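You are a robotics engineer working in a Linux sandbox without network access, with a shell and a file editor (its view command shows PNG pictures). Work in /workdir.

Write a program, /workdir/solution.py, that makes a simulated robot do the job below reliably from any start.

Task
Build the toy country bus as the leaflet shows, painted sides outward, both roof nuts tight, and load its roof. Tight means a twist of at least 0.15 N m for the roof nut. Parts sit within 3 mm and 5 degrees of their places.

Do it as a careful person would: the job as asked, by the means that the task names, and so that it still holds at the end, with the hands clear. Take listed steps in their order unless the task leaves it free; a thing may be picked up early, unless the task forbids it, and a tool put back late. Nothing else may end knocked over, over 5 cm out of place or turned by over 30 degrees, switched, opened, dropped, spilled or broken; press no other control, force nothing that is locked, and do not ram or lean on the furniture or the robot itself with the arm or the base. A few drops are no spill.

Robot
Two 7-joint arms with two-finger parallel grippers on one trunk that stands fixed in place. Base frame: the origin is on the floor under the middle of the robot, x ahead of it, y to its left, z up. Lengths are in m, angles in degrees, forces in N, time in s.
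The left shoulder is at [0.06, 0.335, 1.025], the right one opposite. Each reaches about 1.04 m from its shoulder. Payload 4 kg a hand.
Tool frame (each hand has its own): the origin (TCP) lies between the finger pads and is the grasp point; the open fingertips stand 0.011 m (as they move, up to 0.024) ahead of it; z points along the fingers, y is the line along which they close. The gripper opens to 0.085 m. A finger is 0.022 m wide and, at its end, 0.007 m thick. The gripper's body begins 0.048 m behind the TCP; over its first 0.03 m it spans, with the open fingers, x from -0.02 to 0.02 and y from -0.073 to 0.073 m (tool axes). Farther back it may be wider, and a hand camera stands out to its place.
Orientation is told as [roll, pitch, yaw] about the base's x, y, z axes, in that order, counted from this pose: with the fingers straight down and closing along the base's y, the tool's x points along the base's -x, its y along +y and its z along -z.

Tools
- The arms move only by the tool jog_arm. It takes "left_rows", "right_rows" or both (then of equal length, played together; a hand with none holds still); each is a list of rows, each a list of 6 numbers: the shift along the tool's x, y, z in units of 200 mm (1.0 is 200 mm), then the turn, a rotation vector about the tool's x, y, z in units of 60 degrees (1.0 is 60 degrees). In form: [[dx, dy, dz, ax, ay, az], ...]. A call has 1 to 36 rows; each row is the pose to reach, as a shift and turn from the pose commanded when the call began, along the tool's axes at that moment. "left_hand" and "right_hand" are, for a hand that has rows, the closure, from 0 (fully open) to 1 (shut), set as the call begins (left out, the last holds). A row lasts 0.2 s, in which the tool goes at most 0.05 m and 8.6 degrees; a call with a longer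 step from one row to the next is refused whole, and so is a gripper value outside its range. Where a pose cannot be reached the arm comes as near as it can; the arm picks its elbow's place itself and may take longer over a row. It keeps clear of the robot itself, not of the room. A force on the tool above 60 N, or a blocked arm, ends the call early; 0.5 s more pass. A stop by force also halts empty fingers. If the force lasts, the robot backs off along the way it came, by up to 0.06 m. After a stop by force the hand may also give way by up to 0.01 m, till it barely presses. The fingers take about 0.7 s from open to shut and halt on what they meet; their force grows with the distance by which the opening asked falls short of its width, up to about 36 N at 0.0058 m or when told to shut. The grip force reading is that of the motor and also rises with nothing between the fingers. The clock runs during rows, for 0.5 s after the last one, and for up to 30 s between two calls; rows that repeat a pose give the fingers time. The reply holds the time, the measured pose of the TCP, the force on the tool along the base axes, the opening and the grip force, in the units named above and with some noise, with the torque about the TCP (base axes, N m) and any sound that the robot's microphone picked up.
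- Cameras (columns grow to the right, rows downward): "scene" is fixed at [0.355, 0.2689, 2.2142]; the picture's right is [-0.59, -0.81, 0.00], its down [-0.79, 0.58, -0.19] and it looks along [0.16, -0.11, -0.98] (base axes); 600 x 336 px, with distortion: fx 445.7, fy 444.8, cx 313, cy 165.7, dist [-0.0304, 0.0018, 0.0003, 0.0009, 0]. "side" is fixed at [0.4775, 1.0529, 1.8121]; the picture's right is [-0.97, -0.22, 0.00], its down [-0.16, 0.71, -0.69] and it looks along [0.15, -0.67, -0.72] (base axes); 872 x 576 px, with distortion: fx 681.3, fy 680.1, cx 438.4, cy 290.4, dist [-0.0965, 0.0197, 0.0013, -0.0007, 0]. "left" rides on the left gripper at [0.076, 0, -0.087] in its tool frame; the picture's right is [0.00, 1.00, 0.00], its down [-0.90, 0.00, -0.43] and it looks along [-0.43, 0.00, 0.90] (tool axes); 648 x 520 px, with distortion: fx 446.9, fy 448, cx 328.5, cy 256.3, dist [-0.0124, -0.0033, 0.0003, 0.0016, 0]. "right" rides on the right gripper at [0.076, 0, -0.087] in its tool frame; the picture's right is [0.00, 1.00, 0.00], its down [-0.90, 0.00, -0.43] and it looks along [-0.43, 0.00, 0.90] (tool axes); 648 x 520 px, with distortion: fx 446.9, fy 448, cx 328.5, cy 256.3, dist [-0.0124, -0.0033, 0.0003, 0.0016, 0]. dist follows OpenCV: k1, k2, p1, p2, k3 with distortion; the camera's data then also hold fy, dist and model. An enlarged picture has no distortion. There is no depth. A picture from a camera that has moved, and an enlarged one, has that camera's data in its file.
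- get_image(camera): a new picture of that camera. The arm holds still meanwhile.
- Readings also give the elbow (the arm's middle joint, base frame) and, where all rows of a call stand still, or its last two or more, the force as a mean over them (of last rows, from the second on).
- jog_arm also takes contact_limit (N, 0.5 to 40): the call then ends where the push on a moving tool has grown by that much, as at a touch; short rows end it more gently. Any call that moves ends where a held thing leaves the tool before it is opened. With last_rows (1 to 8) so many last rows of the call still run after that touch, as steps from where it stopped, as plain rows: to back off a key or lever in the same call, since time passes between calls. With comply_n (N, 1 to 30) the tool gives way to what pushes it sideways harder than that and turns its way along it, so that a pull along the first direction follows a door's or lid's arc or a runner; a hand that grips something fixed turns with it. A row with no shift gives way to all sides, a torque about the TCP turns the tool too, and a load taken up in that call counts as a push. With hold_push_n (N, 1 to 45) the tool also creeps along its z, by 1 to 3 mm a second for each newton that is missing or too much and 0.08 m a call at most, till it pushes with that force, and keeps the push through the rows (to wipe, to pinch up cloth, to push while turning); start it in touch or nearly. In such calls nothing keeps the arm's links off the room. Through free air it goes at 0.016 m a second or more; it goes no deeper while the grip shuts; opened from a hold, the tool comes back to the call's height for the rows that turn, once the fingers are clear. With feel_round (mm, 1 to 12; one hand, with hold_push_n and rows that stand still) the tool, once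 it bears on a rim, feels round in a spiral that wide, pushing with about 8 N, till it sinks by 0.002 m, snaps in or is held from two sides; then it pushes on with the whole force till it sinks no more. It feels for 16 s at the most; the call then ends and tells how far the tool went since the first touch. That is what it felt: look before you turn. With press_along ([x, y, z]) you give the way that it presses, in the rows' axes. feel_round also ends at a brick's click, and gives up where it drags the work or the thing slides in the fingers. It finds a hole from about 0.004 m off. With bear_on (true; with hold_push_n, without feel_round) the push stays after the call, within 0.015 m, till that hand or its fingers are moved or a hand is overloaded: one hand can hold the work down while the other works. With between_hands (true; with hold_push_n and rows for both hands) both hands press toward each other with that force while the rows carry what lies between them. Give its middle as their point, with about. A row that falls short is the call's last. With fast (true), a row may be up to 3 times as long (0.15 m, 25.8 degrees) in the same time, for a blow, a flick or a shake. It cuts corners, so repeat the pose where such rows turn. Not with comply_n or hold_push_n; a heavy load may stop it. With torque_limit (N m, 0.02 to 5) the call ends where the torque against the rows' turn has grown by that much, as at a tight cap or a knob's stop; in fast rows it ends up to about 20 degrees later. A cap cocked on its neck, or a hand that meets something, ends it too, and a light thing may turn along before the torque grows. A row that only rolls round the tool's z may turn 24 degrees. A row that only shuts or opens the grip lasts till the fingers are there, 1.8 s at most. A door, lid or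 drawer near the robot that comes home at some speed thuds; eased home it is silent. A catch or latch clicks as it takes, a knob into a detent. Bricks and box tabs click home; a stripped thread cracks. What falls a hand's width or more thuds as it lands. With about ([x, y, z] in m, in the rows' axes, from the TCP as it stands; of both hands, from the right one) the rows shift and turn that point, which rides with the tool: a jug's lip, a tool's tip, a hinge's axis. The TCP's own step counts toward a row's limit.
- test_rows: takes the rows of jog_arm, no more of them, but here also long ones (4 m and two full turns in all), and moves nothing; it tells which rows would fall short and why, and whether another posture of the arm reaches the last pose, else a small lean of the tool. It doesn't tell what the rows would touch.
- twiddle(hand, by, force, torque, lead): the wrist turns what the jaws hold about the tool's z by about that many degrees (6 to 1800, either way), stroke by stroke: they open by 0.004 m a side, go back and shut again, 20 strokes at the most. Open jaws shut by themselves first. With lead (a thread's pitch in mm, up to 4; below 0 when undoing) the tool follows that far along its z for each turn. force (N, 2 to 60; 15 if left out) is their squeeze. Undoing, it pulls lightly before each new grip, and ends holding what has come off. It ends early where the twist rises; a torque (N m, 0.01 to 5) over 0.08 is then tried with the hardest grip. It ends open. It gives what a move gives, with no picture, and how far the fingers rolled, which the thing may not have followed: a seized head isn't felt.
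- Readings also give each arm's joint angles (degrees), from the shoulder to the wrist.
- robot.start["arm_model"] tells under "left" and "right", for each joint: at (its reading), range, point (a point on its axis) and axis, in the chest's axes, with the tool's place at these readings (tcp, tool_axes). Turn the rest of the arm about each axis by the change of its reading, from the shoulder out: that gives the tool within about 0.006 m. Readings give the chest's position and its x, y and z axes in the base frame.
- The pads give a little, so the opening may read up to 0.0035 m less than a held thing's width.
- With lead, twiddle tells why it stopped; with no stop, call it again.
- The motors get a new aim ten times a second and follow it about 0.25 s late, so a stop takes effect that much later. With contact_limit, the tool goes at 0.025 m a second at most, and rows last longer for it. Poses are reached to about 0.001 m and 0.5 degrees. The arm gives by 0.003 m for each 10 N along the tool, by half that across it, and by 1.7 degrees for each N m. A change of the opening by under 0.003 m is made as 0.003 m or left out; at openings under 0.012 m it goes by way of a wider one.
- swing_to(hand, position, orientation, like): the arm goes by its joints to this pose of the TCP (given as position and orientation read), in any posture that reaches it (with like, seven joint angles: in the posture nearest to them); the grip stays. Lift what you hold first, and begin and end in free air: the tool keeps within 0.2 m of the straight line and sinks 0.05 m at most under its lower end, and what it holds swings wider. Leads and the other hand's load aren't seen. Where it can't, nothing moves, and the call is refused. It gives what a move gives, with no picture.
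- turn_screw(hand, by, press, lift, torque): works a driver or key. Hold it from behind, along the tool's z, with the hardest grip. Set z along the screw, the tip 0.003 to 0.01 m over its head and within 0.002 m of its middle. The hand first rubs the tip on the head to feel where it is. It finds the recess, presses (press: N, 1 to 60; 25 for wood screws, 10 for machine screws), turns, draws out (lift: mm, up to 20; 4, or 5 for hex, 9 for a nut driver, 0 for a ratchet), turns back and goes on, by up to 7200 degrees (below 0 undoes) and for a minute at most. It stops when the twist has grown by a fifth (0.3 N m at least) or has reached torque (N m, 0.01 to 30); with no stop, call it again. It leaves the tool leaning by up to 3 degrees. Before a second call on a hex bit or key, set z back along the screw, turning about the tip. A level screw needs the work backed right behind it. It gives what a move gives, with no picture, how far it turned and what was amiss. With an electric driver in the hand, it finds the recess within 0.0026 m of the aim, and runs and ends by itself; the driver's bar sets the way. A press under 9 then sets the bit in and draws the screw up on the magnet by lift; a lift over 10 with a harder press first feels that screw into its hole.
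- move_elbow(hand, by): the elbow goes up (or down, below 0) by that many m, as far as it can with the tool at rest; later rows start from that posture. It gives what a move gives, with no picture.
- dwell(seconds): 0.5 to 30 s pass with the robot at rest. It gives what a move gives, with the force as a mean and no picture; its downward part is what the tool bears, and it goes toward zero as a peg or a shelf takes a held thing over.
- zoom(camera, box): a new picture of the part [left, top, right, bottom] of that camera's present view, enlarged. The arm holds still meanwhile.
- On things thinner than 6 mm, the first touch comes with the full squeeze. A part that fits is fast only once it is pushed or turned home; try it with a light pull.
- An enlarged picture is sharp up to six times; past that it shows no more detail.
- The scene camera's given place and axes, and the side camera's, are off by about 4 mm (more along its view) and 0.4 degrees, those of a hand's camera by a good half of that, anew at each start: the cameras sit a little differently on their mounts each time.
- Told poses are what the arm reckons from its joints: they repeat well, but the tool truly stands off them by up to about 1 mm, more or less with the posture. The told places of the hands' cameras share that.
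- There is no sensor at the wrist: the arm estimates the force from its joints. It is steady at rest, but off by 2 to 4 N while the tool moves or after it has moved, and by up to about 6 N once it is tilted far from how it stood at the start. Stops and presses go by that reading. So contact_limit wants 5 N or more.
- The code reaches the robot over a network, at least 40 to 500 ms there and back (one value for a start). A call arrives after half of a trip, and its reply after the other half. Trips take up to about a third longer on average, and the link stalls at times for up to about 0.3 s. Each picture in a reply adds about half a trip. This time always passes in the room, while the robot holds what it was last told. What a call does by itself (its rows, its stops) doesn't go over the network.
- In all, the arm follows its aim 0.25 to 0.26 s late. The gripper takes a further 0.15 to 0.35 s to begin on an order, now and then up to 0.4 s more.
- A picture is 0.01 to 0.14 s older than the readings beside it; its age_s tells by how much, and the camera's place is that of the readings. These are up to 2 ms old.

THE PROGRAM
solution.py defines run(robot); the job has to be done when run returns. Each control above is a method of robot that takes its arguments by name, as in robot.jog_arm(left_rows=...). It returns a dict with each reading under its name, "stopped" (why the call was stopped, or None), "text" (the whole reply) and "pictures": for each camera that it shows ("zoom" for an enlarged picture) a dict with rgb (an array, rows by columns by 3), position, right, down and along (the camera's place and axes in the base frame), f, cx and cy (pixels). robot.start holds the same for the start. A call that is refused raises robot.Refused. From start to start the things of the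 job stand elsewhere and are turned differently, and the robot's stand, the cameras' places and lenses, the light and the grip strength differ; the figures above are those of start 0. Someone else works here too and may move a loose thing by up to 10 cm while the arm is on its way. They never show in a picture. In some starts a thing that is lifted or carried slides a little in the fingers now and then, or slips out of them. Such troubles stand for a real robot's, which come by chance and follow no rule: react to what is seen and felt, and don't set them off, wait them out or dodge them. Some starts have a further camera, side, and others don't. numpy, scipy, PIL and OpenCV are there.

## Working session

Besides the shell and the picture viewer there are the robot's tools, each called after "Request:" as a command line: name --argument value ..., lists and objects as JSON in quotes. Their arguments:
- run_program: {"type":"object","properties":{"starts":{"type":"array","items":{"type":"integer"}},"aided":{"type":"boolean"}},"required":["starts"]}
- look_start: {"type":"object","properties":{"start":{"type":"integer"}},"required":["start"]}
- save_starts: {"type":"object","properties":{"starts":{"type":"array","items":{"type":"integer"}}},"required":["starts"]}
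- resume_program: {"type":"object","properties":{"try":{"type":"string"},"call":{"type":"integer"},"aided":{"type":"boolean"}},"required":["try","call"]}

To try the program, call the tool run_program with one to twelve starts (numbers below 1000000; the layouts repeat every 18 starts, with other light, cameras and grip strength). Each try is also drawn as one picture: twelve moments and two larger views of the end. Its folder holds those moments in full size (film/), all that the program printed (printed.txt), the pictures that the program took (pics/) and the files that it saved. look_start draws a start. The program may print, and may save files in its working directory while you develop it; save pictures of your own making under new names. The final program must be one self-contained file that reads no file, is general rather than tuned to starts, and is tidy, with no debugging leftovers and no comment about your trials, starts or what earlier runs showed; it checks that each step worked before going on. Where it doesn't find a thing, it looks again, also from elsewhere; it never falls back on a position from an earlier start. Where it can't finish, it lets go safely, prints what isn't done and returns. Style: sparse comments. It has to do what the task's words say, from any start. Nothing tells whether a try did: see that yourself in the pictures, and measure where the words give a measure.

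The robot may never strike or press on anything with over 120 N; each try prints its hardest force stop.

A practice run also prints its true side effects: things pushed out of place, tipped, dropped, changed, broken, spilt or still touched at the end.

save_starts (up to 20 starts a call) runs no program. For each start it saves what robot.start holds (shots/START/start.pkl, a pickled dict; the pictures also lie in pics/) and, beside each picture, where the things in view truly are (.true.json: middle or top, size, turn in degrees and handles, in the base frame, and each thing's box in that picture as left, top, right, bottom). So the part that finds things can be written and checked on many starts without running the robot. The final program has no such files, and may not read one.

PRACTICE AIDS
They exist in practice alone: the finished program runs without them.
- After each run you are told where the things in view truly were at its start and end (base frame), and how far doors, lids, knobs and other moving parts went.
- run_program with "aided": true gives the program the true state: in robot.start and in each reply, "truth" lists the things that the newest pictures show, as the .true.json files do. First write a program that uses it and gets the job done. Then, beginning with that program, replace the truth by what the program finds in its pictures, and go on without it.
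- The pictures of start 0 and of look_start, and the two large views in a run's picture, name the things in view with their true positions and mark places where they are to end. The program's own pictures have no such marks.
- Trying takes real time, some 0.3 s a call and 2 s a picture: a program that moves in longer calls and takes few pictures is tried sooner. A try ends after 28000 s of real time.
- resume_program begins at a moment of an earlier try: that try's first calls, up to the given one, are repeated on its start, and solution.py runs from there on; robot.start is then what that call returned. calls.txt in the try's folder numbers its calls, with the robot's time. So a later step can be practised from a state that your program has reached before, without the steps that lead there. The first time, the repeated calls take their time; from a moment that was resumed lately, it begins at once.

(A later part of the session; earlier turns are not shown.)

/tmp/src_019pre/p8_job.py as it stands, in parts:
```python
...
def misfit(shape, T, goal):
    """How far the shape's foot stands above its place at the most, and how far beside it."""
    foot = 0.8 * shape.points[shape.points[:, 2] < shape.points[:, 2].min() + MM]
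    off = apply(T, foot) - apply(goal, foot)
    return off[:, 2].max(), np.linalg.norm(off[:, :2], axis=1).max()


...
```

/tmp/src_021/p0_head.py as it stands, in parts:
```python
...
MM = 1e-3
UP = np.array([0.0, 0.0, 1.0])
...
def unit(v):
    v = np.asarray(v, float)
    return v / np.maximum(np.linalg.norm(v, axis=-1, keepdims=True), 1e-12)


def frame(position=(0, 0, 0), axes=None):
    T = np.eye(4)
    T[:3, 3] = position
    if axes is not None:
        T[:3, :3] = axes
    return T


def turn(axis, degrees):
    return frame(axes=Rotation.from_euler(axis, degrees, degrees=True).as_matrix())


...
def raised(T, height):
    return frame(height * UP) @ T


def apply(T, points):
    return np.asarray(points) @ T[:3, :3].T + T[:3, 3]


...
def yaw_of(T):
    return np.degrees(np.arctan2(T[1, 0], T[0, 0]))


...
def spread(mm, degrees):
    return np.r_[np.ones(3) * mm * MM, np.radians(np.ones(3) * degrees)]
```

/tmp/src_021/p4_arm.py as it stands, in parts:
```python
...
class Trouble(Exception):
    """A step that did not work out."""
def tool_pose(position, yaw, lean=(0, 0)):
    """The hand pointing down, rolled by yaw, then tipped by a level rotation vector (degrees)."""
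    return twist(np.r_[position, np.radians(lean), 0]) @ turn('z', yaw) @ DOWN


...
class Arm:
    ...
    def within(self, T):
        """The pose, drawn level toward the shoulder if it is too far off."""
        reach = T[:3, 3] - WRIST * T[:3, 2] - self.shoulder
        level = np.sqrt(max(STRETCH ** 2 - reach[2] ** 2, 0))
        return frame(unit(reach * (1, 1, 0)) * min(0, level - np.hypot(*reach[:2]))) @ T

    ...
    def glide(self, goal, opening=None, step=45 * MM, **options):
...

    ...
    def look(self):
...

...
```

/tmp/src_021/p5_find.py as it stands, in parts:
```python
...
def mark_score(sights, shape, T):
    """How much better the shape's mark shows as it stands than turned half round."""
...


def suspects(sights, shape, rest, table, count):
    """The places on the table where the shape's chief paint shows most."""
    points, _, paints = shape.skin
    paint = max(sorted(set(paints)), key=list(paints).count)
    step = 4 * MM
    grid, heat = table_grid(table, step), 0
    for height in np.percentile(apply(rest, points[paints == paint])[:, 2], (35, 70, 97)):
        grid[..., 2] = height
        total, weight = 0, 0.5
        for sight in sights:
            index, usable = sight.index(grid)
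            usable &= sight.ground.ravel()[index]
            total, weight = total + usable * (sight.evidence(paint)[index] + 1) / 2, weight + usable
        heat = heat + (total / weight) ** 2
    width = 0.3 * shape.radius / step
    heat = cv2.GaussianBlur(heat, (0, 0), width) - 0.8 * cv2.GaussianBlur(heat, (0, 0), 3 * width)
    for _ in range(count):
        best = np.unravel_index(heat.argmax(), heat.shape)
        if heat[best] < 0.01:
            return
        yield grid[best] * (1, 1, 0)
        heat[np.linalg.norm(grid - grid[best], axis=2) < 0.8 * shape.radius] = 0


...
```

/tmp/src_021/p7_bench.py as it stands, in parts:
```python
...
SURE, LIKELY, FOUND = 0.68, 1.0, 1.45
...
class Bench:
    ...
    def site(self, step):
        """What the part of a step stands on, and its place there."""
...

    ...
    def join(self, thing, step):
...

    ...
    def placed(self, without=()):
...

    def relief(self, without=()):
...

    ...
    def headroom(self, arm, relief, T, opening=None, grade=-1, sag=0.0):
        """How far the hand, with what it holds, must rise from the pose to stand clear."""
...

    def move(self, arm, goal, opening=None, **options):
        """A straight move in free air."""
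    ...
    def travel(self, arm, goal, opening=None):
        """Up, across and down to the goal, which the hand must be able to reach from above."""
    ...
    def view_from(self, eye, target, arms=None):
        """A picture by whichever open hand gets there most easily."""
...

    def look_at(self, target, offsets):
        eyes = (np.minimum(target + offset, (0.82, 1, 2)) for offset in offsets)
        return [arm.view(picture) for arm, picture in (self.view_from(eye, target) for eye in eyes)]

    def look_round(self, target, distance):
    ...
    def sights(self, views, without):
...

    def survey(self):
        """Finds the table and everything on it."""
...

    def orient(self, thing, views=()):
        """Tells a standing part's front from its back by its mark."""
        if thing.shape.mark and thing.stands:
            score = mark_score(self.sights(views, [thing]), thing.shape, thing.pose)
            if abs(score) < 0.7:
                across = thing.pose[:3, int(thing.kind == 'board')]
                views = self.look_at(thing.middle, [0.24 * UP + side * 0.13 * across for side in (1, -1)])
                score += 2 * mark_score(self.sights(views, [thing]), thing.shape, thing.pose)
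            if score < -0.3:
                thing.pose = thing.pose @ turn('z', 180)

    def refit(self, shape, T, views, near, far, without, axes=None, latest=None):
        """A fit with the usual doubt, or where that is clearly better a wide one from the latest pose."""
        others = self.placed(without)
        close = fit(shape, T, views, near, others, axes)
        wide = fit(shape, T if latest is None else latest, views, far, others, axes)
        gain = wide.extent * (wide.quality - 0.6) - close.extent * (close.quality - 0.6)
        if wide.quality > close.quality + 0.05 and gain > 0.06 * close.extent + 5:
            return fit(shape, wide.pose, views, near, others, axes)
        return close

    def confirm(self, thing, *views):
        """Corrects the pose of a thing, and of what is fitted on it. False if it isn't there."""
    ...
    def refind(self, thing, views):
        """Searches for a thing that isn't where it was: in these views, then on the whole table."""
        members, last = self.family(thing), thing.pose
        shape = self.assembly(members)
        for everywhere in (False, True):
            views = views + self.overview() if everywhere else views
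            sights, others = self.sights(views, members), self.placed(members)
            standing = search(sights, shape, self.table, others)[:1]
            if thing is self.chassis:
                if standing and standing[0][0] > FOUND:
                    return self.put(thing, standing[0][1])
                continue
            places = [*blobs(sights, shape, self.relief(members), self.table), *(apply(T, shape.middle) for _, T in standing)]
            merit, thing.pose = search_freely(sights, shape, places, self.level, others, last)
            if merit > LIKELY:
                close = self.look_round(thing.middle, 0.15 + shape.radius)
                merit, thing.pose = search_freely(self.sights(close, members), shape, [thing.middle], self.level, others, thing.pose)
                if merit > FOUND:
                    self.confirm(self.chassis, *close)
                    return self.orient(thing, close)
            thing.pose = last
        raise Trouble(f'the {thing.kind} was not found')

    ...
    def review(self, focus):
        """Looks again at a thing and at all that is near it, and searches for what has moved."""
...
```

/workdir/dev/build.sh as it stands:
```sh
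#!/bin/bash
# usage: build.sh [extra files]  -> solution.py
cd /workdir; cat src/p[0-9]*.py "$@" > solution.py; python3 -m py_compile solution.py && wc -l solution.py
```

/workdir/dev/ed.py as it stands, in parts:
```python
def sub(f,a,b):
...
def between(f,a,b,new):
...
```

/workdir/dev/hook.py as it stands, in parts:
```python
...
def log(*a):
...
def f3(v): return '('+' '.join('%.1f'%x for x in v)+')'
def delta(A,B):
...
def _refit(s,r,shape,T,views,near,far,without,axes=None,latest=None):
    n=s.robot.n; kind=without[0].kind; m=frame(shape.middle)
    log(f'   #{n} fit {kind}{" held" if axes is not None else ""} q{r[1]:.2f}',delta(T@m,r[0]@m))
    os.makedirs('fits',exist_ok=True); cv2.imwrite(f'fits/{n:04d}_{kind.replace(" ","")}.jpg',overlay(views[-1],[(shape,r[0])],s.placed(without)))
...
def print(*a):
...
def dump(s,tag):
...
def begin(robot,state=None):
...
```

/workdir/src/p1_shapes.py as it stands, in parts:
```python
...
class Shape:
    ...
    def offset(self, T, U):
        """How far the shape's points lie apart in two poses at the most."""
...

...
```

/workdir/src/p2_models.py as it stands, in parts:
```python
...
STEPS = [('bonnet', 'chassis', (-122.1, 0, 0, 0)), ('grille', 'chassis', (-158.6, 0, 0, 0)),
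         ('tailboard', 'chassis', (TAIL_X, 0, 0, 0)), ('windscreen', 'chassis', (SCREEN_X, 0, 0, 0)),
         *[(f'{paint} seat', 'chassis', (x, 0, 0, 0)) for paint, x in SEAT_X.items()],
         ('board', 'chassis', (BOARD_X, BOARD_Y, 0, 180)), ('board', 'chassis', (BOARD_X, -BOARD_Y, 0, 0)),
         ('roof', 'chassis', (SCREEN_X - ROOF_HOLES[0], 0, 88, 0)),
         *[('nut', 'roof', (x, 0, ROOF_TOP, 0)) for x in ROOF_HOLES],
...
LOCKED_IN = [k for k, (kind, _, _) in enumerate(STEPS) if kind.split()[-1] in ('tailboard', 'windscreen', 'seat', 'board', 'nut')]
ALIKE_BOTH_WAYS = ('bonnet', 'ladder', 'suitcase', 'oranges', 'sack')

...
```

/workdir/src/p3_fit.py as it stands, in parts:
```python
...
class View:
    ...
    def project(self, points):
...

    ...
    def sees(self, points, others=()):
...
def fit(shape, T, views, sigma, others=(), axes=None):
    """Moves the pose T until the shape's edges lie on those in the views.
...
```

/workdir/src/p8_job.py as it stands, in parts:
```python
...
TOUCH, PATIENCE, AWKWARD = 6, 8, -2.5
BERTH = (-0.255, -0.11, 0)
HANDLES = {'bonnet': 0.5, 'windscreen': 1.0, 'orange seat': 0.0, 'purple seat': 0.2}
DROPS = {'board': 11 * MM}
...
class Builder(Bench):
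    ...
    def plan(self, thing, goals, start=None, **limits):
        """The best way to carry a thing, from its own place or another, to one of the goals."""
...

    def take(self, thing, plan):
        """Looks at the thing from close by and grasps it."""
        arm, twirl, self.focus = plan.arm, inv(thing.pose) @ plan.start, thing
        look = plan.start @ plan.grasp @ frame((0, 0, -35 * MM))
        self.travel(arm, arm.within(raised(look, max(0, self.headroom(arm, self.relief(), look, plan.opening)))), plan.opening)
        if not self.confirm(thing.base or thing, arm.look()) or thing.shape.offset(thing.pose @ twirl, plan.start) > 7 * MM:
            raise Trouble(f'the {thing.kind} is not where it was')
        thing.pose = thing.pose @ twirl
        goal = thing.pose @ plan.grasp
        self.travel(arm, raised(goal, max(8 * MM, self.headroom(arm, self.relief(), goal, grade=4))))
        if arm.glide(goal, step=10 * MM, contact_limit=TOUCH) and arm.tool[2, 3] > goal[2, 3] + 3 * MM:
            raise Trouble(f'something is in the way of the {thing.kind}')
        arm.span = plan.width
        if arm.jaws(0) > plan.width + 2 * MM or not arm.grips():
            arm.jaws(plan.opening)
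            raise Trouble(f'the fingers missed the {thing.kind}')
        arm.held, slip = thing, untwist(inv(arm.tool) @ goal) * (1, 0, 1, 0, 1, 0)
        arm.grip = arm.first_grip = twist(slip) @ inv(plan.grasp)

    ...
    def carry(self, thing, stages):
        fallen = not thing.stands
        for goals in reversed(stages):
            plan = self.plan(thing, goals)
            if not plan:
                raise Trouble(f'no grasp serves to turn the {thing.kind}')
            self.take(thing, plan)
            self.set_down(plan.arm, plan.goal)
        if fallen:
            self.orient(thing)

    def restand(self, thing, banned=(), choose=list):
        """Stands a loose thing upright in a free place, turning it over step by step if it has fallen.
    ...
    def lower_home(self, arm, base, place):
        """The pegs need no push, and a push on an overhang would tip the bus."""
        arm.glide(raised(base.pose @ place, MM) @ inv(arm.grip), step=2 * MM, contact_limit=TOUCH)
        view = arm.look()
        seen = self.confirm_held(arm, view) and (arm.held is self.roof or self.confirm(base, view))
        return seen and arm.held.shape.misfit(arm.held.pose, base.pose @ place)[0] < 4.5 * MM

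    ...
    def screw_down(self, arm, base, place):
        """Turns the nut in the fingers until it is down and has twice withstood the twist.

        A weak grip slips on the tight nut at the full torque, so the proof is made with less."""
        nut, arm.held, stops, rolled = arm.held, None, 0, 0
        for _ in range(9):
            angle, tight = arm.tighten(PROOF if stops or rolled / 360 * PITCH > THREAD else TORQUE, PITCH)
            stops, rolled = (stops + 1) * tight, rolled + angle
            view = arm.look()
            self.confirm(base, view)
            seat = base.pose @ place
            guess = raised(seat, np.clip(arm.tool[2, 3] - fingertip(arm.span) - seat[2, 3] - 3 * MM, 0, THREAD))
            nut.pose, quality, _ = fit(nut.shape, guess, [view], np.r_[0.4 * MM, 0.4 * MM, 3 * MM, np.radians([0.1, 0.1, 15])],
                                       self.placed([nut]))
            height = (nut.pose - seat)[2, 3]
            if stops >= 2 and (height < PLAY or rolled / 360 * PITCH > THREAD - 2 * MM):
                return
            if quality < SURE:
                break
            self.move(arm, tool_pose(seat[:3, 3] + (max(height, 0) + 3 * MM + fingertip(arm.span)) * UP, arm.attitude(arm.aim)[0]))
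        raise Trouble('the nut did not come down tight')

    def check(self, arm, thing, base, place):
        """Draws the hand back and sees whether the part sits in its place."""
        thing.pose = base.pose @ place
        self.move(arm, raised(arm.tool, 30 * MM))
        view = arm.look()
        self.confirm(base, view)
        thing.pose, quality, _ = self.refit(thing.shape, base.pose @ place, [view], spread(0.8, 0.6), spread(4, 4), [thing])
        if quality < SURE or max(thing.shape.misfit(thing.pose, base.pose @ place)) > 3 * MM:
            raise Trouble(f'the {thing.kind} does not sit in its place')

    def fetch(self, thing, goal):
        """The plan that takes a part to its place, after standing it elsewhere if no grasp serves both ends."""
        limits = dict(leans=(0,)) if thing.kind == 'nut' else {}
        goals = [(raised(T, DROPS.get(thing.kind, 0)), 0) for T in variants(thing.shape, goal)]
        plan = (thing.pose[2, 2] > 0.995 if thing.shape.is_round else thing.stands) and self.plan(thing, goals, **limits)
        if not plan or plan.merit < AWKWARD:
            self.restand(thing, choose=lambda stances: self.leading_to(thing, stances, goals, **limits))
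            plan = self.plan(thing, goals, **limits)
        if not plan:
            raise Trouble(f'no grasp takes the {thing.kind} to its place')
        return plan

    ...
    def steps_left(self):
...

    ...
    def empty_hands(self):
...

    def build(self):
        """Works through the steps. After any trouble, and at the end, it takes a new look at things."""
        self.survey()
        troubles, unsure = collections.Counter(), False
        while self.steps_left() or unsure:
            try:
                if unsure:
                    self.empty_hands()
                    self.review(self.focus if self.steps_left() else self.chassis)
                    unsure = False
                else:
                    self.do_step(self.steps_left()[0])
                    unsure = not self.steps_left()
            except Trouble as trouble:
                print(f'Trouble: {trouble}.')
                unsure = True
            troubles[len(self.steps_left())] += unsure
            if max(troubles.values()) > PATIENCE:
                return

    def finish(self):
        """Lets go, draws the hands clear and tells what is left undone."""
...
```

View /workdir/v/s.jpg

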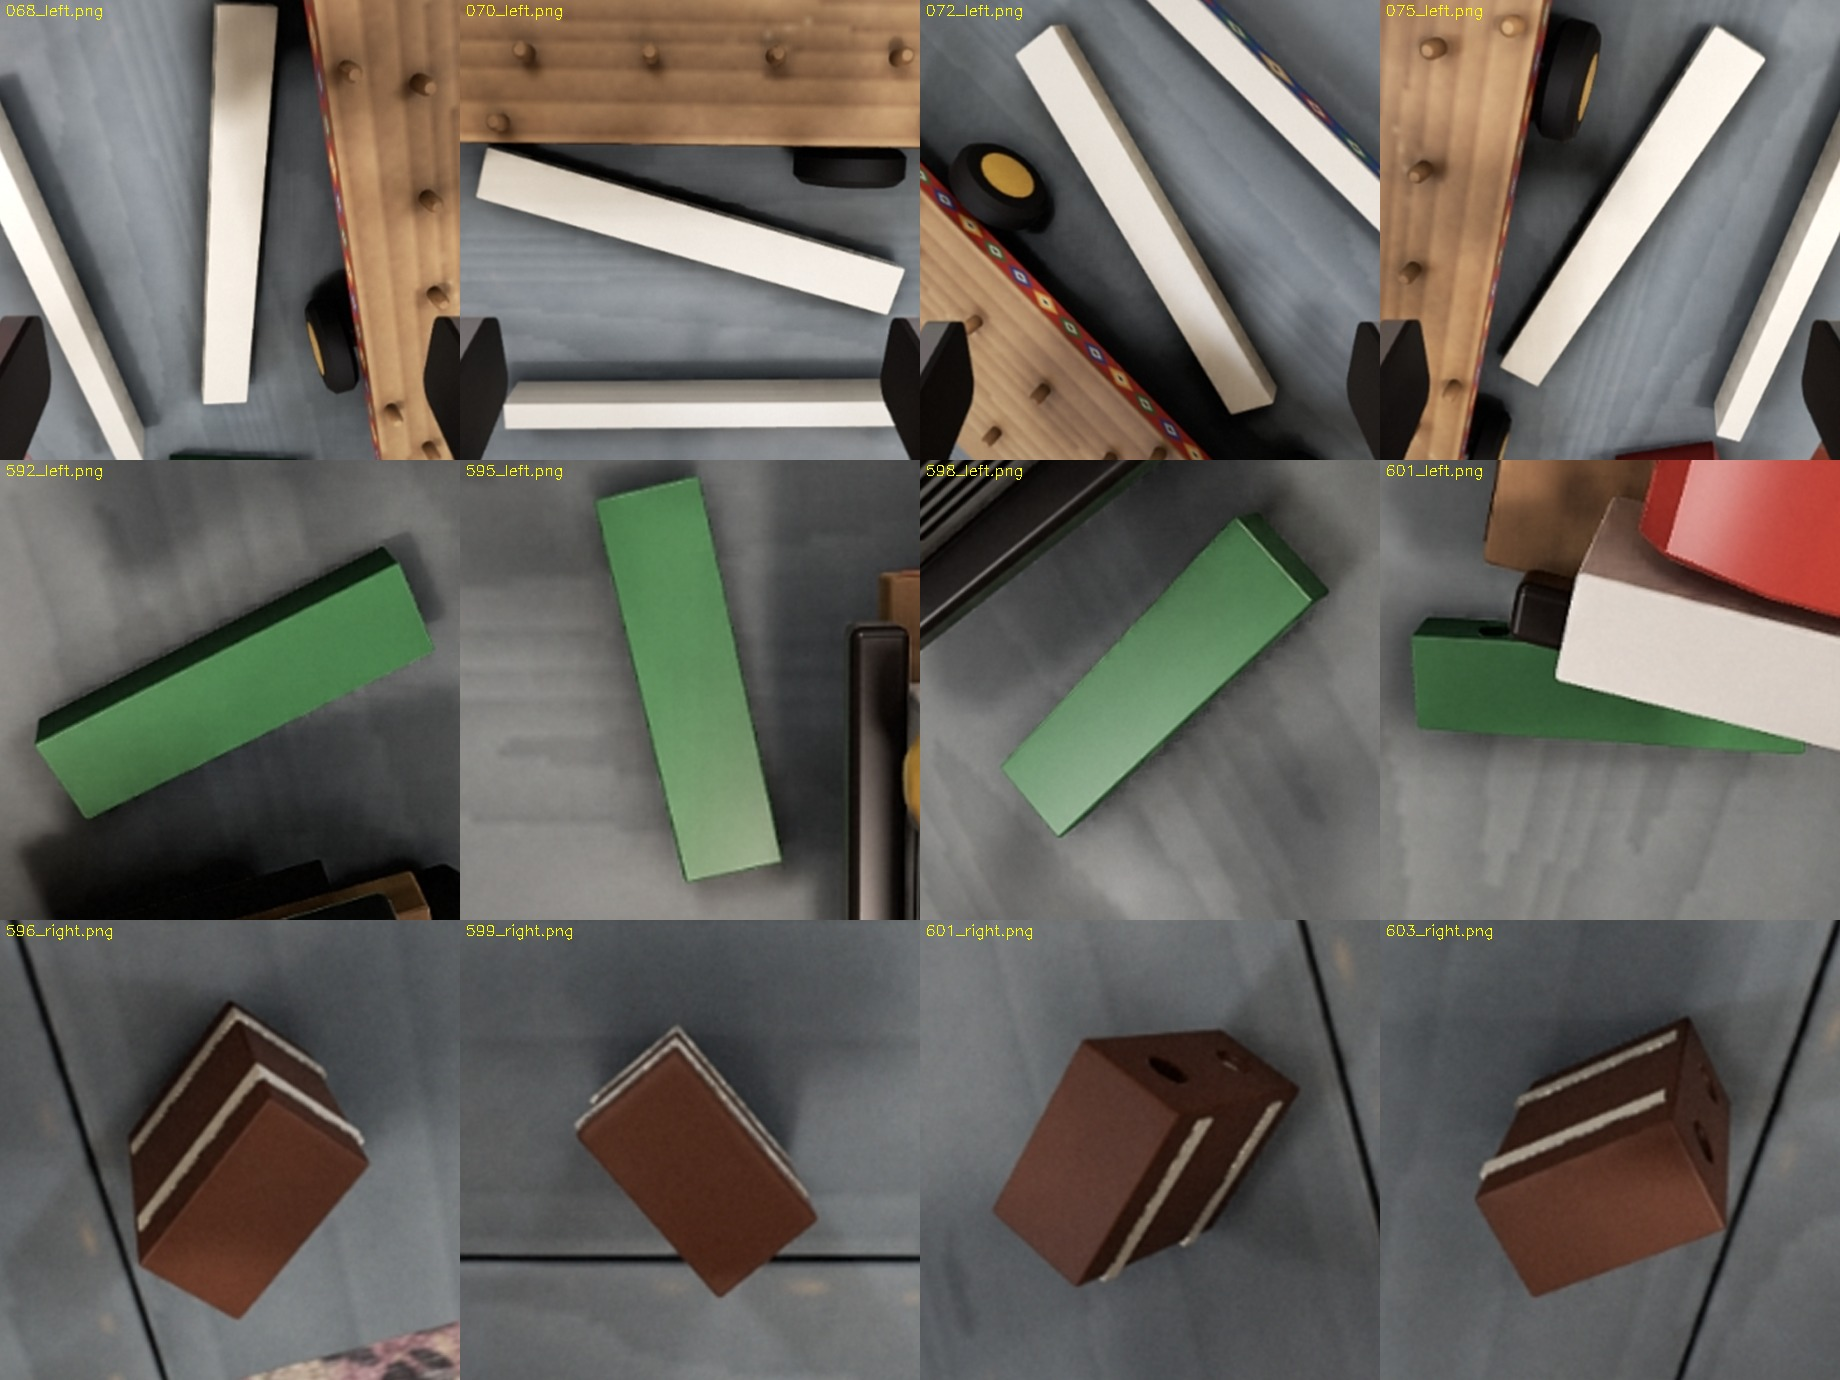

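```bash
cd /workdir/dev; export OMP_NUM_THREADS=1 OPENBLAS_NUM_THREADS=1; python3 - <<'E'
from ed import *
sub('src/p2_models.py',"""ALIKE_BOTH_WAYS = (""","""HOLES = {'board': (74.5, 0, 0), 'crest': (0, 25, 0)}
ALIKE_BOTH_WAYS = (""")
sub('src/p5_find.py',"""def suspects(""",'''def hole_shade(views, shape, T, hole):
    """The brightness on the upper face where a pair of holes would show, over that beside them."""
    row = np.outer([-8, -1, 1, 8], unit(hole)) * MM + shape.points[:, 2].max() * UP
    shades = []
    for view, side in itertools.product(views, (1, -1)):
        points = apply(T, row + np.multiply(hole, side * MM))
        if view.sees(points).all():
            u, v = np.rint(view.project(points)).astype(int).T
            tone = view.tone[v, u].mean(1)
            shades.append(tone[1:3].mean() / tone[::3].min())
    return np.median(shades or [1.0])


def suspects(''')
between('src/p7_bench.py',"    def orient(","    def refit(",'''    def look_across(self, thing):
        across = thing.pose[:3, int(thing.kind == 'board')]
        return self.look_at(thing.middle, [0.24 * UP + side * 0.13 * across for side in (1, -1)])

    def orient(self, thing, views):
        """Tells a standing part's front from its back by its mark."""
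        if thing.shape.mark and thing.stands:
            score = mark_score(self.sights(views, [thing]), thing.shape, thing.pose)
            if abs(score) < 0.7:
                score += 2 * mark_score(self.sights(self.look_across(thing), [thing]), thing.shape, thing.pose)
            if score < -0.3:
                thing.pose = thing.pose @ turn('z', 180)

    def reorient(self, thing, views):
        """Like orient, for a part that may have tumbled and have its holes on top."""
        self.orient(thing, views)
        if thing.kind in HOLES and thing.stands and hole_shade(views, thing.shape, thing.pose, HOLES[thing.kind]) < 0.82:
            middle = frame(thing.shape.middle)
            thing.pose = thing.pose @ middle @ turn('y' if thing.kind == 'board' else 'x', 180) @ inv(middle)

''')
sub('src/p7_bench.py',"return self.orient(thing, close)","return self.reorient(thing, close)")
sub('src/p7_bench.py','''    def look_at(self, target, offsets):
        eyes = (np.minimum(target + offset, (0.82, 1, 2)) for offset in offsets)
        return [arm.view(picture) for arm, picture in (self.view_from(eye, target) for eye in eyes)]
''','''    def look_at(self, target, offsets, arms=None):
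        eyes = (np.minimum(target + offset, (0.82, 1, 2)) for offset in offsets)
        return [arm.view(picture) for arm, picture in (self.view_from(eye, target, arms) for eye in eyes)]
''')
sub('src/p8_job.py','''        if fallen:
            self.orient(thing)
''','''        if fallen and thing.shape.mark:
            self.reorient(thing, self.look_across(thing))
            if not thing.stands:
                raise Trouble(f'the {thing.kind} stands on its head')
''')
sub('src/p8_job.py','''        arm.glide(raised(base.pose @ place, MM) @ inv(arm.grip), step=2 * MM, contact_limit=TOUCH)
''','''        low, unslid = (raised(base.pose @ place, MM) @ inv(grip) for grip in (arm.grip, arm.first_grip))
        low[2, 3] = min(low[2, 3], unslid[2, 3] + MM)
        arm.glide(low, step=2 * MM, contact_limit=TOUCH)
''')
sub('src/p8_job.py','''            nut.pose, quality, _ = fit(nut.shape, guess, [view], np.r_[0.4 * MM, 0.4 * MM, 3 * MM, np.radians([0.1, 0.1, 15])],
                                       self.placed([nut]))
''','''            T, quality, _ = fit(nut.shape, guess, [view], np.r_[0.4 * MM, 0.4 * MM, 3 * MM, np.radians([0.1, 0.1, 15])],
                                self.placed([nut]))
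            nut.pose = T if quality > SURE else guess
''')
sub('src/p8_job.py','''            if quality < SURE:
                break
            self.move(arm, tool_pose(seat''','''            if quality < SURE and not tight:
                break
            self.move(arm, tool_pose(seat''')
between('src/p8_job.py',"    def check(","    def fetch(",'''    def see_home(self, thing, base, place, view):
        thing.pose = base.pose @ place
        self.confirm(base, view)
        thing.pose, quality, extent = self.refit(thing.shape, base.pose @ place, [view], spread(0.8, 0.6), spread(4, 4), [thing])
        return quality > SURE and max(thing.shape.misfit(thing.pose, base.pose @ place)) < 3 * MM

    def check(self, arm, thing, base, place):
        """Draws the hand back and sees from above and from the side whether the part sits in its place."""
        thing.pose = base.pose @ place
        self.move(arm, raised(arm.tool, 30 * MM))
        if not (self.see_home(thing, base, place, arm.look())
                and self.see_home(thing, base, place, *self.look_at(thing.middle, [SIDELONG], [arm]))):
            raise Trouble(f'the {thing.kind} does not sit in its place')

''')
sub('src/p8_job.py',"BERTH = (-0.255, -0.11, 0)\n","BERTH, SIDELONG = (-0.255, -0.11, 0), (-0.12, 0, 0.17)\n")
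sub('src/p8_job.py',"""After any trouble, and at the end, it takes a new look at things.""","""After any trouble, before the roof and at the end, it takes a new look at things.""")
sub('src/p8_job.py',"""                    unsure = not self.steps_left()
""","""                    unsure = [STEPS[step][0] for step in self.steps_left()[:1]] in ([], ['roof'])
""")
E
sed -i 's/quality, extent = self.refit(thing.shape, base.pose @ place/quality, _ = self.refit(thing.shape, base.pose @ place/' ../src/p8_job.py
python3 - <<'E'
s=open('hook.py').read()
s=s.replace("""log(f'   #{n} fit {kind}{" held" if axes is not None else ""} q{r[1]:.2f}',delta(T@m,r[0]@m))""","""log(f'   #{n} fit {kind}{" held" if axes is not None else ""} q{r[1]:.2f}',delta(T@m,r[0]@m),f'e{r[2]:.0f}')""")
s+='''_hs=hole_shade
def hole_shade(*a):
    r=_hs(*a); log('  hole shade',round(r,2)); return r
'''
open('hook.py','w').write(s)
E
cat > e12.py <<'E'
def run(robot):
    b=begin(robot); b.survey()
    for kind in ('crest','board'):
        t=next(t for t in b.things if t.kind==kind); dump(b,'TEST '+kind); b.focus=t
        m=frame(t.shape.middle); t.pose=t.pose@m@turn('y' if kind=='board' else 'x',180)@inv(m)
        for k in range(5):
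            try:
                if k: b.empty_hands(); b.review(b.focus)
                if not t.stands or t.pose[2,2]<0.99: b.restand(t)
                print(f'OK {kind} {f3(t.middle/MM)} {yaw_of(t.pose):.0f}'); break
            except Trouble as e: print('Trouble '+str(e))
            except Exception: log(traceback.format_exc()); print('CRASH'); break
    dump(b,'end'); b.finish()
E
rm -f REF; ./build.sh dev/hook.py dev/e12.py
```

```text
2002 solution.py
```

Request:
run_program --starts '[3,6]'

```text
start 3: the program ran to its end; ended at 658 s after 264 calls; force stops 0; side effects: none; picture: runs/022_start3/film.png
truly, at the start (base frame, m): bus chassis middle [0.765, 0.065, 0.769], turned -86.0 degrees; radiator grille middle [0.615, 0.541, 0.761], turned -65.0 degrees; bus bonnet middle [0.626, 0.227, 0.76], turned -96.0 degrees; windscreen frame middle [0.599, 0.465, 0.792], turned -90.0 degrees; bus tailboard middle [0.607, 0.36, 0.792], turned -104.0 degrees; green bus seat middle [0.598, -0.102, 0.765], turned -98.0 degrees; orange bus seat middle [0.577, -0.219, 0.765], turned -86.0 degrees; purple bus seat middle [0.622, -0.166, 0.765], turned -97.0 degrees; teal bus seat middle [0.592, -0.285, 0.765], turned -94.0 degrees; bus side board middle [0.57, 0.039, 0.751], turned -98.0 degrees; bus side board middle [0.621, 0.028, 0.751], turned -91.0 degrees; bus roof middle [0.753, 0.422, 0.751], turned -93.0 degrees; roof crest middle [0.597, 0.301, 0.751], turned -80.0 degrees; bus ladder middle [0.567, -0.34, 0.792], turned -58.0 degrees; toy coffee sack middle [0.704, -0.179, 0.755], turned -88.0 degrees; toy orange load middle [0.698, -0.249, 0.754], turned -86.0 degrees
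truly, at the end (base frame, m): bus chassis middle [0.765, 0.065, 0.769], turned -86.0 degrees; radiator grille middle [0.615, 0.541, 0.761], turned -65.0 degrees; bus bonnet middle [0.626, 0.227, 0.76], turned -96.0 degrees; windscreen frame middle [0.599, 0.465, 0.792], turned -90.0 degrees; bus tailboard middle [0.607, 0.36, 0.792], turned -104.0 degrees; green bus seat middle [0.598, -0.102, 0.765], turned -98.0 degrees; orange bus seat middle [0.577, -0.219, 0.765], turned -86.0 degrees; purple bus seat middle [0.622, -0.166, 0.765], turned -97.0 degrees; teal bus seat middle [0.592, -0.285, 0.765], turned -94.0 degrees; bus side board middle [0.663, 0.08, 0.751], turned -86.0 degrees; bus side board middle [0.621, 0.028, 0.751], turned -91.0 degrees; bus roof middle [0.753, 0.422, 0.751], turned -93.0 degrees; roof crest middle [0.604, 0.294, 0.751], turned -55.0 degrees; bus ladder middle [0.567, -0.34, 0.792], turned -58.0 degrees; toy coffee sack middle [0.704, -0.179, 0.755], turned -88.0 degrees; toy orange load middle [0.698, -0.249, 0.754], turned -86.0 degrees
Trouble the crest stands on its head
OK crest (603.3 294.1 750.4) -55
Trouble the board stands on its head
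OK board (663.5 78.3 750.7) -86
Not done. Still to be fitted: bonnet, grille, tailboard, windscreen, green seat, orange seat, purple seat, tea

start 6: the program ran to its end; ended at 748 s after 288 calls; force stops 0; side effects: none; picture: runs/022_start6/film.png
truly, at the start (base frame, m): bus chassis middle [0.74, 0.067, 0.769], turned -86.0 degrees; radiator grille middle [0.604, 0.551, 0.761], turned -75.0 degrees; bus bonnet middle [0.585, 0.221, 0.76], turned -92.0 degrees; windscreen frame middle [0.618, 0.41, 0.792], turned -103.0 degrees; bus tailboard middle [0.622, 0.357, 0.792], turned -95.0 degrees; green bus seat middle [0.603, -0.081, 0.765], turned -96.0 degrees; orange bus seat middle [0.592, -0.223, 0.765], turned -62.0 degrees; purple bus seat middle [0.627, -0.159, 0.765], turned -100.0 degrees; teal bus seat middle [0.582, -0.299, 0.765], turned -86.0 degrees; bus side board middle [0.559, 0.076, 0.751], turned -81.0 degrees; bus side board middle [0.632, 0.061, 0.751], turned -90.0 degrees; bus roof middle [0.773, 0.447, 0.751], turned -95.0 degrees; roof crest middle [0.639, 0.295, 0.751], turned -116.0 degrees; bus ladder middle [0.712, -0.406, 0.792], turned -95.0 degrees; toy coffee sack middle [0.707, -0.146, 0.755], turned -90.0 degrees; toy orange load middle [0.705, -0.244, 0.754], turned -86.0 degrees
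truly, at the end (base frame, m): bus chassis middle [0.74, 0.067, 0.769], turned -86.0 degrees; radiator grille middle [0.604, 0.551, 0.761], turned -75.0 degrees; bus bonnet middle [0.585, 0.221, 0.76], turned -92.0 degrees; windscreen frame middle [0.618, 0.41, 0.792], turned -103.0 degrees; bus tailboard middle [0.622, 0.357, 0.792], turned -95.0 degrees; green bus seat middle [0.603, -0.081, 0.765], turned -96.0 degrees; orange bus seat middle [0.592, -0.223, 0.765], turned -62.0 degrees; purple bus seat middle [0.627, -0.159, 0.765], turned -100.0 degrees; teal bus seat middle [0.582, -0.299, 0.765], turned -86.0 degrees; bus side board middle [0.559, 0.076, 0.751], turned -81.0 degrees; bus side board middle [0.626, 0.058, 0.751], turned -87.0 degrees; bus roof middle [0.773, 0.447, 0.751], turned -95.0 degrees; roof crest middle [0.627, 0.297, 0.751], turned 94.0 degrees; bus ladder middle [0.712, -0.406, 0.792], turned -95.0 degrees; toy coffee sack middle [0.707, -0.146, 0.755], turned -90.0 degrees; toy orange load middle [0.705, -0.244, 0.754], turned -86.0 degrees
Trouble the crest is not where it was
Trouble the crest is not where it was
Trouble the crest stands on its head
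Trouble the crest is not where it was
OK crest (627.9 296.8 750.9) 93
Trouble the board stands on its head
OK board (626.0 57.1 751.1) -87
Not done. Still to be fitted: bonnet, grille, tailboard, windscreen, green seat, orange seat, purple seat, tea
```

```bash
cd /workdir; grep -H "hole shade" runs/022*/log.txt; sed -n '/TEST crest/,/TEST board/p' runs/022_start6/log.txt | cut -c1-200
```

```text
runs/022_start3/log.txt:  hole shade 0.32
runs/022_start3/log.txt:  hole shade 0.31
runs/022_start3/log.txt:  hole shade 1.01
runs/022_start3/log.txt:  hole shade 0.36
runs/022_start3/log.txt:  hole shade 0.26
runs/022_start3/log.txt:  hole shade 1.0
runs/022_start6/log.txt:  hole shade 0.38
runs/022_start6/log.txt:  hole shade 0.39
runs/022_start6/log.txt:  hole shade 1.01
runs/022_start6/log.txt:  hole shade 0.33
runs/022_start6/log.txt:  hole shade 0.25
runs/022_start6/log.txt:  hole shade 1.01
== #24 t79 cpu69 TEST crest
 #24 t79 take crest m-6.4 left w12 o24 at (0.0 -17.5 -8.5) yaw 154>273 lean (10.9 22.5) ease 8 25 from (639.2 295.6) to (628.0 285.8) up (-0.00 -0.00 -1.00)>(0.00 -1.00 0.00) lean2 (64.9 3.9)
   #27 fit crest q0.98 (-0.4 0.1 0.1)(0.0 0.0 -0.6) e87
   #31 gripped 12.0 (0.2 0.0 -0.0)(0.0 0.1 0.0)
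   #35 fit crest held q0.96 (0.1 -0.5 -0.2)(0.3 -0.1 0.0) e75
   #37 jog_arm | stopped in row 4 (left hand): TOUCH [[1.9, -2.3, 0.7]]
   #40 fit crest q0.98 (-0.5 -0.4 -0.4)(0.0 -0.0 -0.2) e87
 #40 t122 take crest m-7.9 left w12 o16 at (0.0 -56.5 31.0) yaw 273>183 lean (-54.9 -2.9) ease 86 8 from (627.6 285.5) to (627.4 296.7) up (0.00 -1.00 0.00)>(0.00 0.00 1.00) lean2 (2.1 -34.9)
   #43 fit crest q0.00 (0.0 0.0 0.0)(0.0 0.0 0.0) e0
PRINT Trouble the crest is not where it was
== #43 t128 cpu81 review crest
   #52 fit chassis q0.88 (0.4 0.1 0.1)(0.0 0.0 -0.1) e1711
 #52 REFIND crest
  search crest 
  free m2.30 (627.5 297.3 782.0) (-0.00 -1.00 0.00) 4
  free m2.29 (627.1 297.5 782.0) (-0.00 -1.00 0.00) 4
   #61 fit chassis q0.84 (-0.2 0.0 0.4)(0.0 0.0 0.1) e659
  refound (627.1 297.5 782.0) (-0.00 -1.00 0.00) 4
 #61 t173 take crest m-6.1 left w12 o18 at (0.0 -56.5 31.0) yaw 274>183 lean (-54.9 -3.6) ease 88 8 from (627.9 286.5) to (627.4 296.7) up (-0.00 -1.00 0.00)>(0.00 0.00 1.00) lean2 (2.1 -34.9)
   #66 fit crest q0.00 (0.0 0.0 0.0)(0.0 0.0 0.0) e0
PRINT Trouble the crest is not where it was
== #66 t192 cpu103 review crest
   #75 fit chassis q0.89 (0.3 0.1 -0.5)(-0.0 -0.0 -0.1) e1708
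 #75 REFIND crest
  search crest 
  free m2.31 (627.5 297.4 782.0) (-0.00 -1.00 0.00) 4
  free m2.31 (627.0 297.4 782.0) (-0.00 -1.00 0.00) 2
   #84 fit chassis q0.85 (-0.3 -0.1 0.4)(0.0 -0.0 0.1) e655
  refound (627.0 297.4 782.0) (-0.00 -1.00 0.00) 2
 #84 t238 take crest m-6.1 left w12 o18 at (0.0 -56.5 31.0) yaw 272>183 lean (-55.0 -2.3) ease 84 8 from (627.5 286.4) to (627.4 296.7) up (-0.00 -1.00 0.00)>(0.00 0.00 1.00) lean2 (2.1 -34.9)
   #89 fit crest q0.99 (1.7 -0.1 0.4)(-0.0 0.0 -0.3) e4
   #93 gripped 12.0 (-0.1 0.0 -0.3)(0.0 -0.2 0.0)
   #97 fit crest held q0.96 (0.1 0.1 -0.6)(-0.0 0.1 0.1) e68
   #99 jog_arm | stopped in row 4 (left hand): TOUCH [[1.9, -2.1, 0.5]]
   #102 fit crest q0.98 (-0.7 0.5 -0.5)(-0.0 0.0 -0.0) e72
  mark not green 1.55
  hole shade 0.38
PRINT Trouble the crest stands on its head
== #107 t286 cpu128 review crest
   #115 fit chassis q0.88 (0.1 0.1 -0.2)(-0.0 -0.0 -0.1) e1563
 #115 REFIND crest
  search crest 2.27(627.8 297.3)-86 2.27(627.8 297.3)-86 2.27(627.8 297.3)-86
  free m2.44 (627.8 297.3 751.0) (-0.00 0.00 1.00) -86
  free m2.55 (627.6 297.2 751.0) (0.00 -0.00 1.00) -87
   #127 fit chassis q0.77 (0.2 0.1 0.2)(0.0 0.1 0.2) e500
  mark not green 1.65
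  hole shade 0.39
  refound (627.6 297.2 751.0) (0.00 0.00 -1.00) -87
 #127 t335 take crest m-12.6 right w12 o18 at (0.0 45.0 -13.5) yaw 363>273 lean (2.1 -34.9) ease 19 44 from (627.6 297.2) to (628.0 285.8) up (0.00 0.00 -1.00)>(0.00 1.00 0.00) lean2 (54.9 3.3)
   #132 fit crest q0.99 (0.2 -1.5 -0.1)(0.0 -0.0 -0.1) e87
   #135 gripped 12.0 (-0.5 0.0 -0.4)(0.0 -0.0 0.0)
   #139 fit crest held q0.95 (0.0 -0.5 -0.4)(-0.2 -0.1 -0.0) e56
   #141 jog_arm | stopped in row 5 (right hand): TOUCH [[1.1, -0.9, 0.6]]
   #144 fit crest q0.99 (-0.2 -1.0 -0.3)(0.0 0.0 0.2) e87
 #144 t384 take crest m-9.9 left w12 o16 at (0.0 56.5 31.0) yaw 274>183 lean (-54.9 -3.4) ease 88 8 from (627.4 284.7) to (627.4 296.7) up (0.00 1.00 0.00)>(0.00 0.00 1.00) lean2 (2.1 -34.9)
   #148 fit crest q0.00 (0.0 0.0 0.0)(0.0 0.0 0.0) e0
PRINT Trouble the crest is not where it was
== #148 t395 cpu164 review crest
   #157 fit chassis q0.87 (0.0 -0.1 -0.4)(-0.0 -0.0 -0.2) e1725
 #157 REFIND crest
  search crest 
  free m2.35 (628.7 297.9 782.0) (-0.00 1.00 0.00) -175
  free m2.39 (628.3 297.9 782.0) (-0.00 1.00 0.00) -177
   #166 fit chassis q0.85 (-0.3 0.1 0.6)(0.1 -0.0 0.1) e646
  refound (628.3 297.9 782.0) (-0.00 1.00 0.00) -177
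 #166 t439 take crest m-8.1 left w12 o18 at (0.0 56.5 31.0) yaw 273>183 lean (-54.9 -3.0) ease 86 8 from (628.9 286.9) to (627.4 296.7) up (-0.00 1.00 0.00)>(0.00 0.00 1.00) lean2 (2.1 -34.9)
   #171 fit crest q1.00 (-0.0 -0.3 0.6)(-0.0 -0.0 0.0) e4
   #175 gripped 12.0 (-0.5 0.0 0.3)(0.0 -0.1 0.0)
   #179 fit crest held q0.97 (0.2 -0.2 -0.5)(0.0 -0.1 0.0) e68
   #181 jog_arm | stopped in row 5 (left hand): TOUCH [[2.4, -2.9, -0.4]]
   #184 fit crest q0.92 (0.3 0.2 -0.1)(-0.0 0.0 -0.1) e72
  mark not green 1.61
  hole shade 1.01
PRINT OK crest (627.9 296.8 750.9) 93
== #189 t486 cpu187 TEST board
```

```bash
cd /workdir/dev; export OMP_NUM_THREADS=1 OPENBLAS_NUM_THREADS=1; python3 - <<'E'
from ed import *
sub('src/p7_bench.py',"HOLES[thing.kind]) < 0.82","HOLES[thing.kind]) < 0.65")
sub('src/p8_job.py','''        look = plan.start @ plan.grasp @ frame((0, 0, -35 * MM))
        self.travel(arm, arm.within(raised(look, max(0, self.headroom(arm, self.relief(), look, plan.opening)))), plan.opening)
        if not self.confirm(thing.base or thing, arm.look()) or thing.shape.offset(thing.pose @ twirl, plan.start) > 7 * MM:
''','''        for back in (35 * MM, 90 * MM):
            look = plan.start @ plan.grasp @ frame((0, 0, -back))
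            look = raised(look, max(0, self.headroom(arm, self.relief(), look, plan.opening)))
            self.travel(arm, arm.within(look), plan.opening)
            if seen := self.confirm(thing.base or thing, arm.look()):
                break
        if not seen or thing.shape.offset(thing.pose @ twirl, plan.start) > 7 * MM:
''')
E
awk '/^== .* teal seat$/{p=1} /^== .* board$/{p=0} p' ../runs/021_start136/log.txt | cut -c1-170; ls ../runs/021_start136/state_2*; sed -n '228,240p' ../runs/021_start136/calls.txt | cut -c1-150; cat e9.py e10.py 2>/dev/null | head -40
```

```text
== #208 t326 cpu90 teal seat
 #208 t326 take teal seat m1.1 left w74 o85 at (7.5 0.0 41.5) yaw 77>86 lean (-39.0 8.9) ease 26 27 from (582.3 -269.4) to (733.2 6.8)
   #212 fit teal seat q0.98 (0.7 -0.9 -0.0)(0.0 -0.0 0.1)
   #216 gripped 74.1 (0.1 0.0 0.5)(0.0 0.1 0.0)
   #221 fit teal seat held q0.78 (-0.0 0.2 -0.2)(-0.6 0.0 -0.1)
   #221 fit chassis q0.93 (0.5 -0.0 -1.0)(0.0 0.0 -0.0)
     misfit line_up (20.1 0.6)
   #224 fit teal seat held q0.94 (0.2 1.8 -8.5)(-1.6 0.1 -0.2)
   #224 fit chassis q0.93 (0.2 0.4 -0.2)(0.0 -0.0 -0.1)
     misfit line_up (3.8 2.1)
   #226 fit teal seat held q0.94 (0.2 2.2 -10.0)(-1.2 0.1 -0.3)
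   #226 fit chassis q0.94 (-0.1 -0.2 0.1)(-0.0 0.0 0.0)
     misfit line_up (10.7 1.3)
   #229 fit teal seat held q0.82 (0.1 1.5 -0.3)(-0.6 0.0 -0.2)
   #229 fit chassis q0.94 (0.1 0.1 -0.1)(0.1 0.0 -0.0)
     misfit lower_home (10.8 0.5)
   #231 fit teal seat held q0.93 (0.2 1.9 -8.6)(-1.6 0.1 -0.2)
   #231 fit chassis q0.93 (0.0 -0.1 0.0)(-0.0 0.0 -0.0)
     misfit line_up (5.6 0.4)
   #233 fit teal seat held q0.93 (0.1 2.3 -10.5)(-0.9 0.1 -0.3)
   #233 fit chassis q0.94 (-0.0 0.0 0.2)(-0.0 0.0 -0.0)
     misfit lower_home (0.2 0.7)
   #236 fit chassis q0.89 (-0.1 0.1 -0.0)(0.0 0.0 0.0)
   #236 fit teal seat q0.71 (-2.7 -2.0 -2.4)(1.2 -2.0 -0.2)
     misfit check (-1.2 2.5)
../runs/021_start136/state_208.pkl
../runs/021_start136/state_236.pkl
../runs/021_start136/state_24.pkl
../runs/021_start136/state_293.pkl
228 355.6 s jog_arm
229 355.9 s get_image
230 357.1 s jog_arm
231 357.4 s get_image
232 359.2 s jog_arm
233 359.4 s get_image
234 361.1 s jog_arm
235 362.1 s jog_arm
236 362.4 s get_image
237 365.9 s jog_arm
238 370.4 s jog_arm
239 374.0 s jog_arm
240 374.3 s get_image
def txt(rep): log('      ',' / '.join(l for l in rep['text'].split('\n') if not l.startswith(('chest','left_elbow','right_elbow','left_joint','right_joint')))[:900])
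def screw_on(self,arm,base,place):
    thing=arm.held
    goal = base.pose @ place @ inv(arm.grip)
    self.travel(arm, raised(goal, 12*MM))
    self.line_up(arm,base,place,11*MM)
    dump(self,'nut lined up')
    log('grip',f3(arm.grip[:3,3]/MM))
    goal=base.pose@place
    arm.glide(raised(goal,2*MM)@inv(arm.grip),step=2*MM,contact_limit=6)
    v=arm.look(); self.confirm_held(arm,v); self.confirm(base,v); misfit(thing.shape,thing.pose,base.pose@place)
    dump(self,'nut touched')
    for k in range(3):
        rep=self.robot.twiddle(hand=arm.hand,by=360,force=15,torque=0.2,lead=1.5); txt(rep); arm.note(rep); arm.aim=arm.pose
        v=arm.look(); self.confirm(base,v)
        T,q=self.refit(thing.shape,raised(base.pose@place,4*MM),v,np.r_[.3*MM,.3*MM,3*MM,np.radians([.1,.1,10])],spread(3,5),[thing]); misfit(thing.shape,T,base.pose@place)
    raise SystemExit
Builder.screw_on=screw_on
def txt(rep,h='right'): log('      t',rep['t'],' / '.join(l.replace(h+'_','') for l in rep['text'].split('\n') if l.startswith((h+'_pos',h+'_ori',h+'_mom',h+'_gripper_w')) or not l.startswith(('chest','left','right','t:')))[:900], '|',rep['stopped'])
def run(robot):
    b=begin(robot,'/workdir/runs/014_start4/state_362.pkl'); arm=b.arms[1]; thing=arm.held; base=b.roof; arm.held=None
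    place=upright(ROOF_HOLES[0]*MM,0,ROOF_TOP*MM,0)
    def see():
        v=arm.look(); b.confirm(base,v)
        T,q=b.refit(thing.shape,raised(base.pose@place,2*MM),v,np.r_[.3*MM,.3*MM,3*MM,np.radians([.1,.1,10])],spread(.3,.1),[thing]); misfit(thing.shape,T,base.pose@place)
        log('bus yaw',yaw_of(base.pose))
    def roll(deg,step,lead=0,**k):
        n=int(np.ceil(abs(deg)/step)); rows=[[0,0,lead*deg*(i+1)/n/360/200,0,0,deg*(i+1)/n/60] for i in range(n)]
        rep=b.robot.jog_arm(right_rows=rows,**k); txt(rep); arm.note(rep); arm.aim=arm.pose; return rep
    def jaw(c): rep=b.robot.jog_arm(right_rows=[[0]*6],right_hand=c); arm.note(rep); txt(rep)
    log('roll',arm.roll)
    jaw(0.6); roll(-165,24); 
    for k in range(4):
        jaw(0.75); roll(170,24,1.0,torque_limit=0.15); jaw(0.6); roll(-170,24)
    see()
    for k in range(5):
        rep=b.robot.twiddle(hand=arm.hand,by=1800,force=15,torque=0.25,lead=1.0); txt(rep); arm.note(rep); arm.aim=arm.pose; see()
        if rep['stopped'] or 'twist' in rep['text'] or 'torque' in rep['text']: break
    log('roll',arm.roll)
    rep=b.robot.twiddle(hand=arm.hand,by=90,force=15,torque=0.25,lead=1.0); txt(rep); arm.note(rep); arm.aim=arm.pose; see()
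```

```bash
cd /workdir/dev; cat > e13.py <<'E'
def run(robot):
    b=begin(robot,'/workdir/runs/021_start136/state_236.pkl'); arm=b.arms[0]
    t=next(t for t in b.things if t.kind=='teal seat'); step=t.step; t.base=t.step=None; base,place=b.site(step)
    log('above',b.see_home(t,base,place,arm.look()))
    log('side',b.see_home(t,base,place,*b.look_at(t.middle,[SIDELONG],[arm])))
    b.join(t,step); b.focus=b.chassis
    do=b.do_step
    def stop(k):
        if STEPS[k][0]=='nut': raise SystemExit
        do(k)
    b.do_step=stop
    try: b.review(b.chassis); b.build()
    except (Trouble,SystemExit) as e: print('END '+repr(e))
    except Exception: log(traceback.format_exc()); print('CRASH')
    b.finish()
E
./build.sh dev/hook.py dev/e13.py
```

```text
2008 solution.py
```

Request:
resume_program --try "021_start136" --call 236

```text
start 136: the program ran to its end; ended at 832 s after 226 calls; force stops 0; side effects: none; picture: runs/023_start136/film.png
truly, at the start (base frame, m): bus chassis middle [0.738, 0.086, 0.769], turned -94.0 degrees; radiator grille middle [0.604, 0.54, 0.761], turned -98.0 degrees; bus bonnet middle [0.599, 0.233, 0.76], turned -98.0 degrees; windscreen frame middle [0.609, 0.453, 0.792], turned -81.0 degrees; bus tailboard middle [0.606, 0.387, 0.792], turned -96.0 degrees; green bus seat middle [0.591, -0.095, 0.765], turned -90.0 degrees; orange bus seat middle [0.61, -0.215, 0.765], turned -98.0 degrees; purple bus seat middle [0.619, -0.149, 0.765], turned -94.0 degrees; teal bus seat middle [0.582, -0.271, 0.765], turned -103.0 degrees; bus side board middle [0.566, 0.047, 0.751], turned -92.0 degrees; bus side board middle [0.622, 0.034, 0.751], turned -97.0 degrees; bus roof middle [0.752, 0.413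, 0.751], turned -91.0 degrees; roof crest middle [0.615, 0.327, 0.751], turned -113.0 degrees; bus ladder middle [0.655, -0.39, 0.792], turned -117.0 degrees; toy coffee sack middle [0.705, -0.133, 0.755], turned -62.0 degrees; toy orange load middle [0.708, -0.219, 0.754], turned -102.0 degrees
truly, at the end (base frame, m): bus chassis middle [0.621, -0.025, 0.769], turned -90.0 degrees; radiator grille middle [0.621, 0.14, 0.811], turned -90.0 degrees; bus bonnet middle [0.621, 0.098, 0.81], turned -90.0 degrees; windscreen frame middle [0.621, 0.059, 0.842], turned -90.0 degrees; bus tailboard middle [0.621, -0.147, 0.842], turned -90.0 degrees; green bus seat middle [0.621, 0.022, 0.815], turned -90.0 degrees; orange bus seat middle [0.62, -0.021, 0.815], turned -90.0 degrees; purple bus seat middle [0.621, -0.062, 0.815], turned -90.0 degrees; teal bus seat middle [0.621, -0.104, 0.815], turned -90.0 degrees; bus side board middle [0.666, -0.043, 0.801], turned 90.0 degrees; bus side board middle [0.576, -0.043, 0.801], turned -90.0 degrees; bus roof middle [0.622, -0.036, 0.889], turned -90.0 degrees; roof crest middle [0.615, 0.327, 0.751], turned -113.0 degrees; bus ladder middle [0.655, -0.39, 0.792], turned -117.0 degrees; toy coffee sack middle [0.617, -0.269, 0.755], turned -94.0 degrees; toy orange load middle [0.708, -0.219, 0.754], turned -102.0 degrees
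END SystemExit()
Not done. Still to be fitted: nut, nut, ladder, crest, wheel, churn, suitcase, oranges, sack.
```

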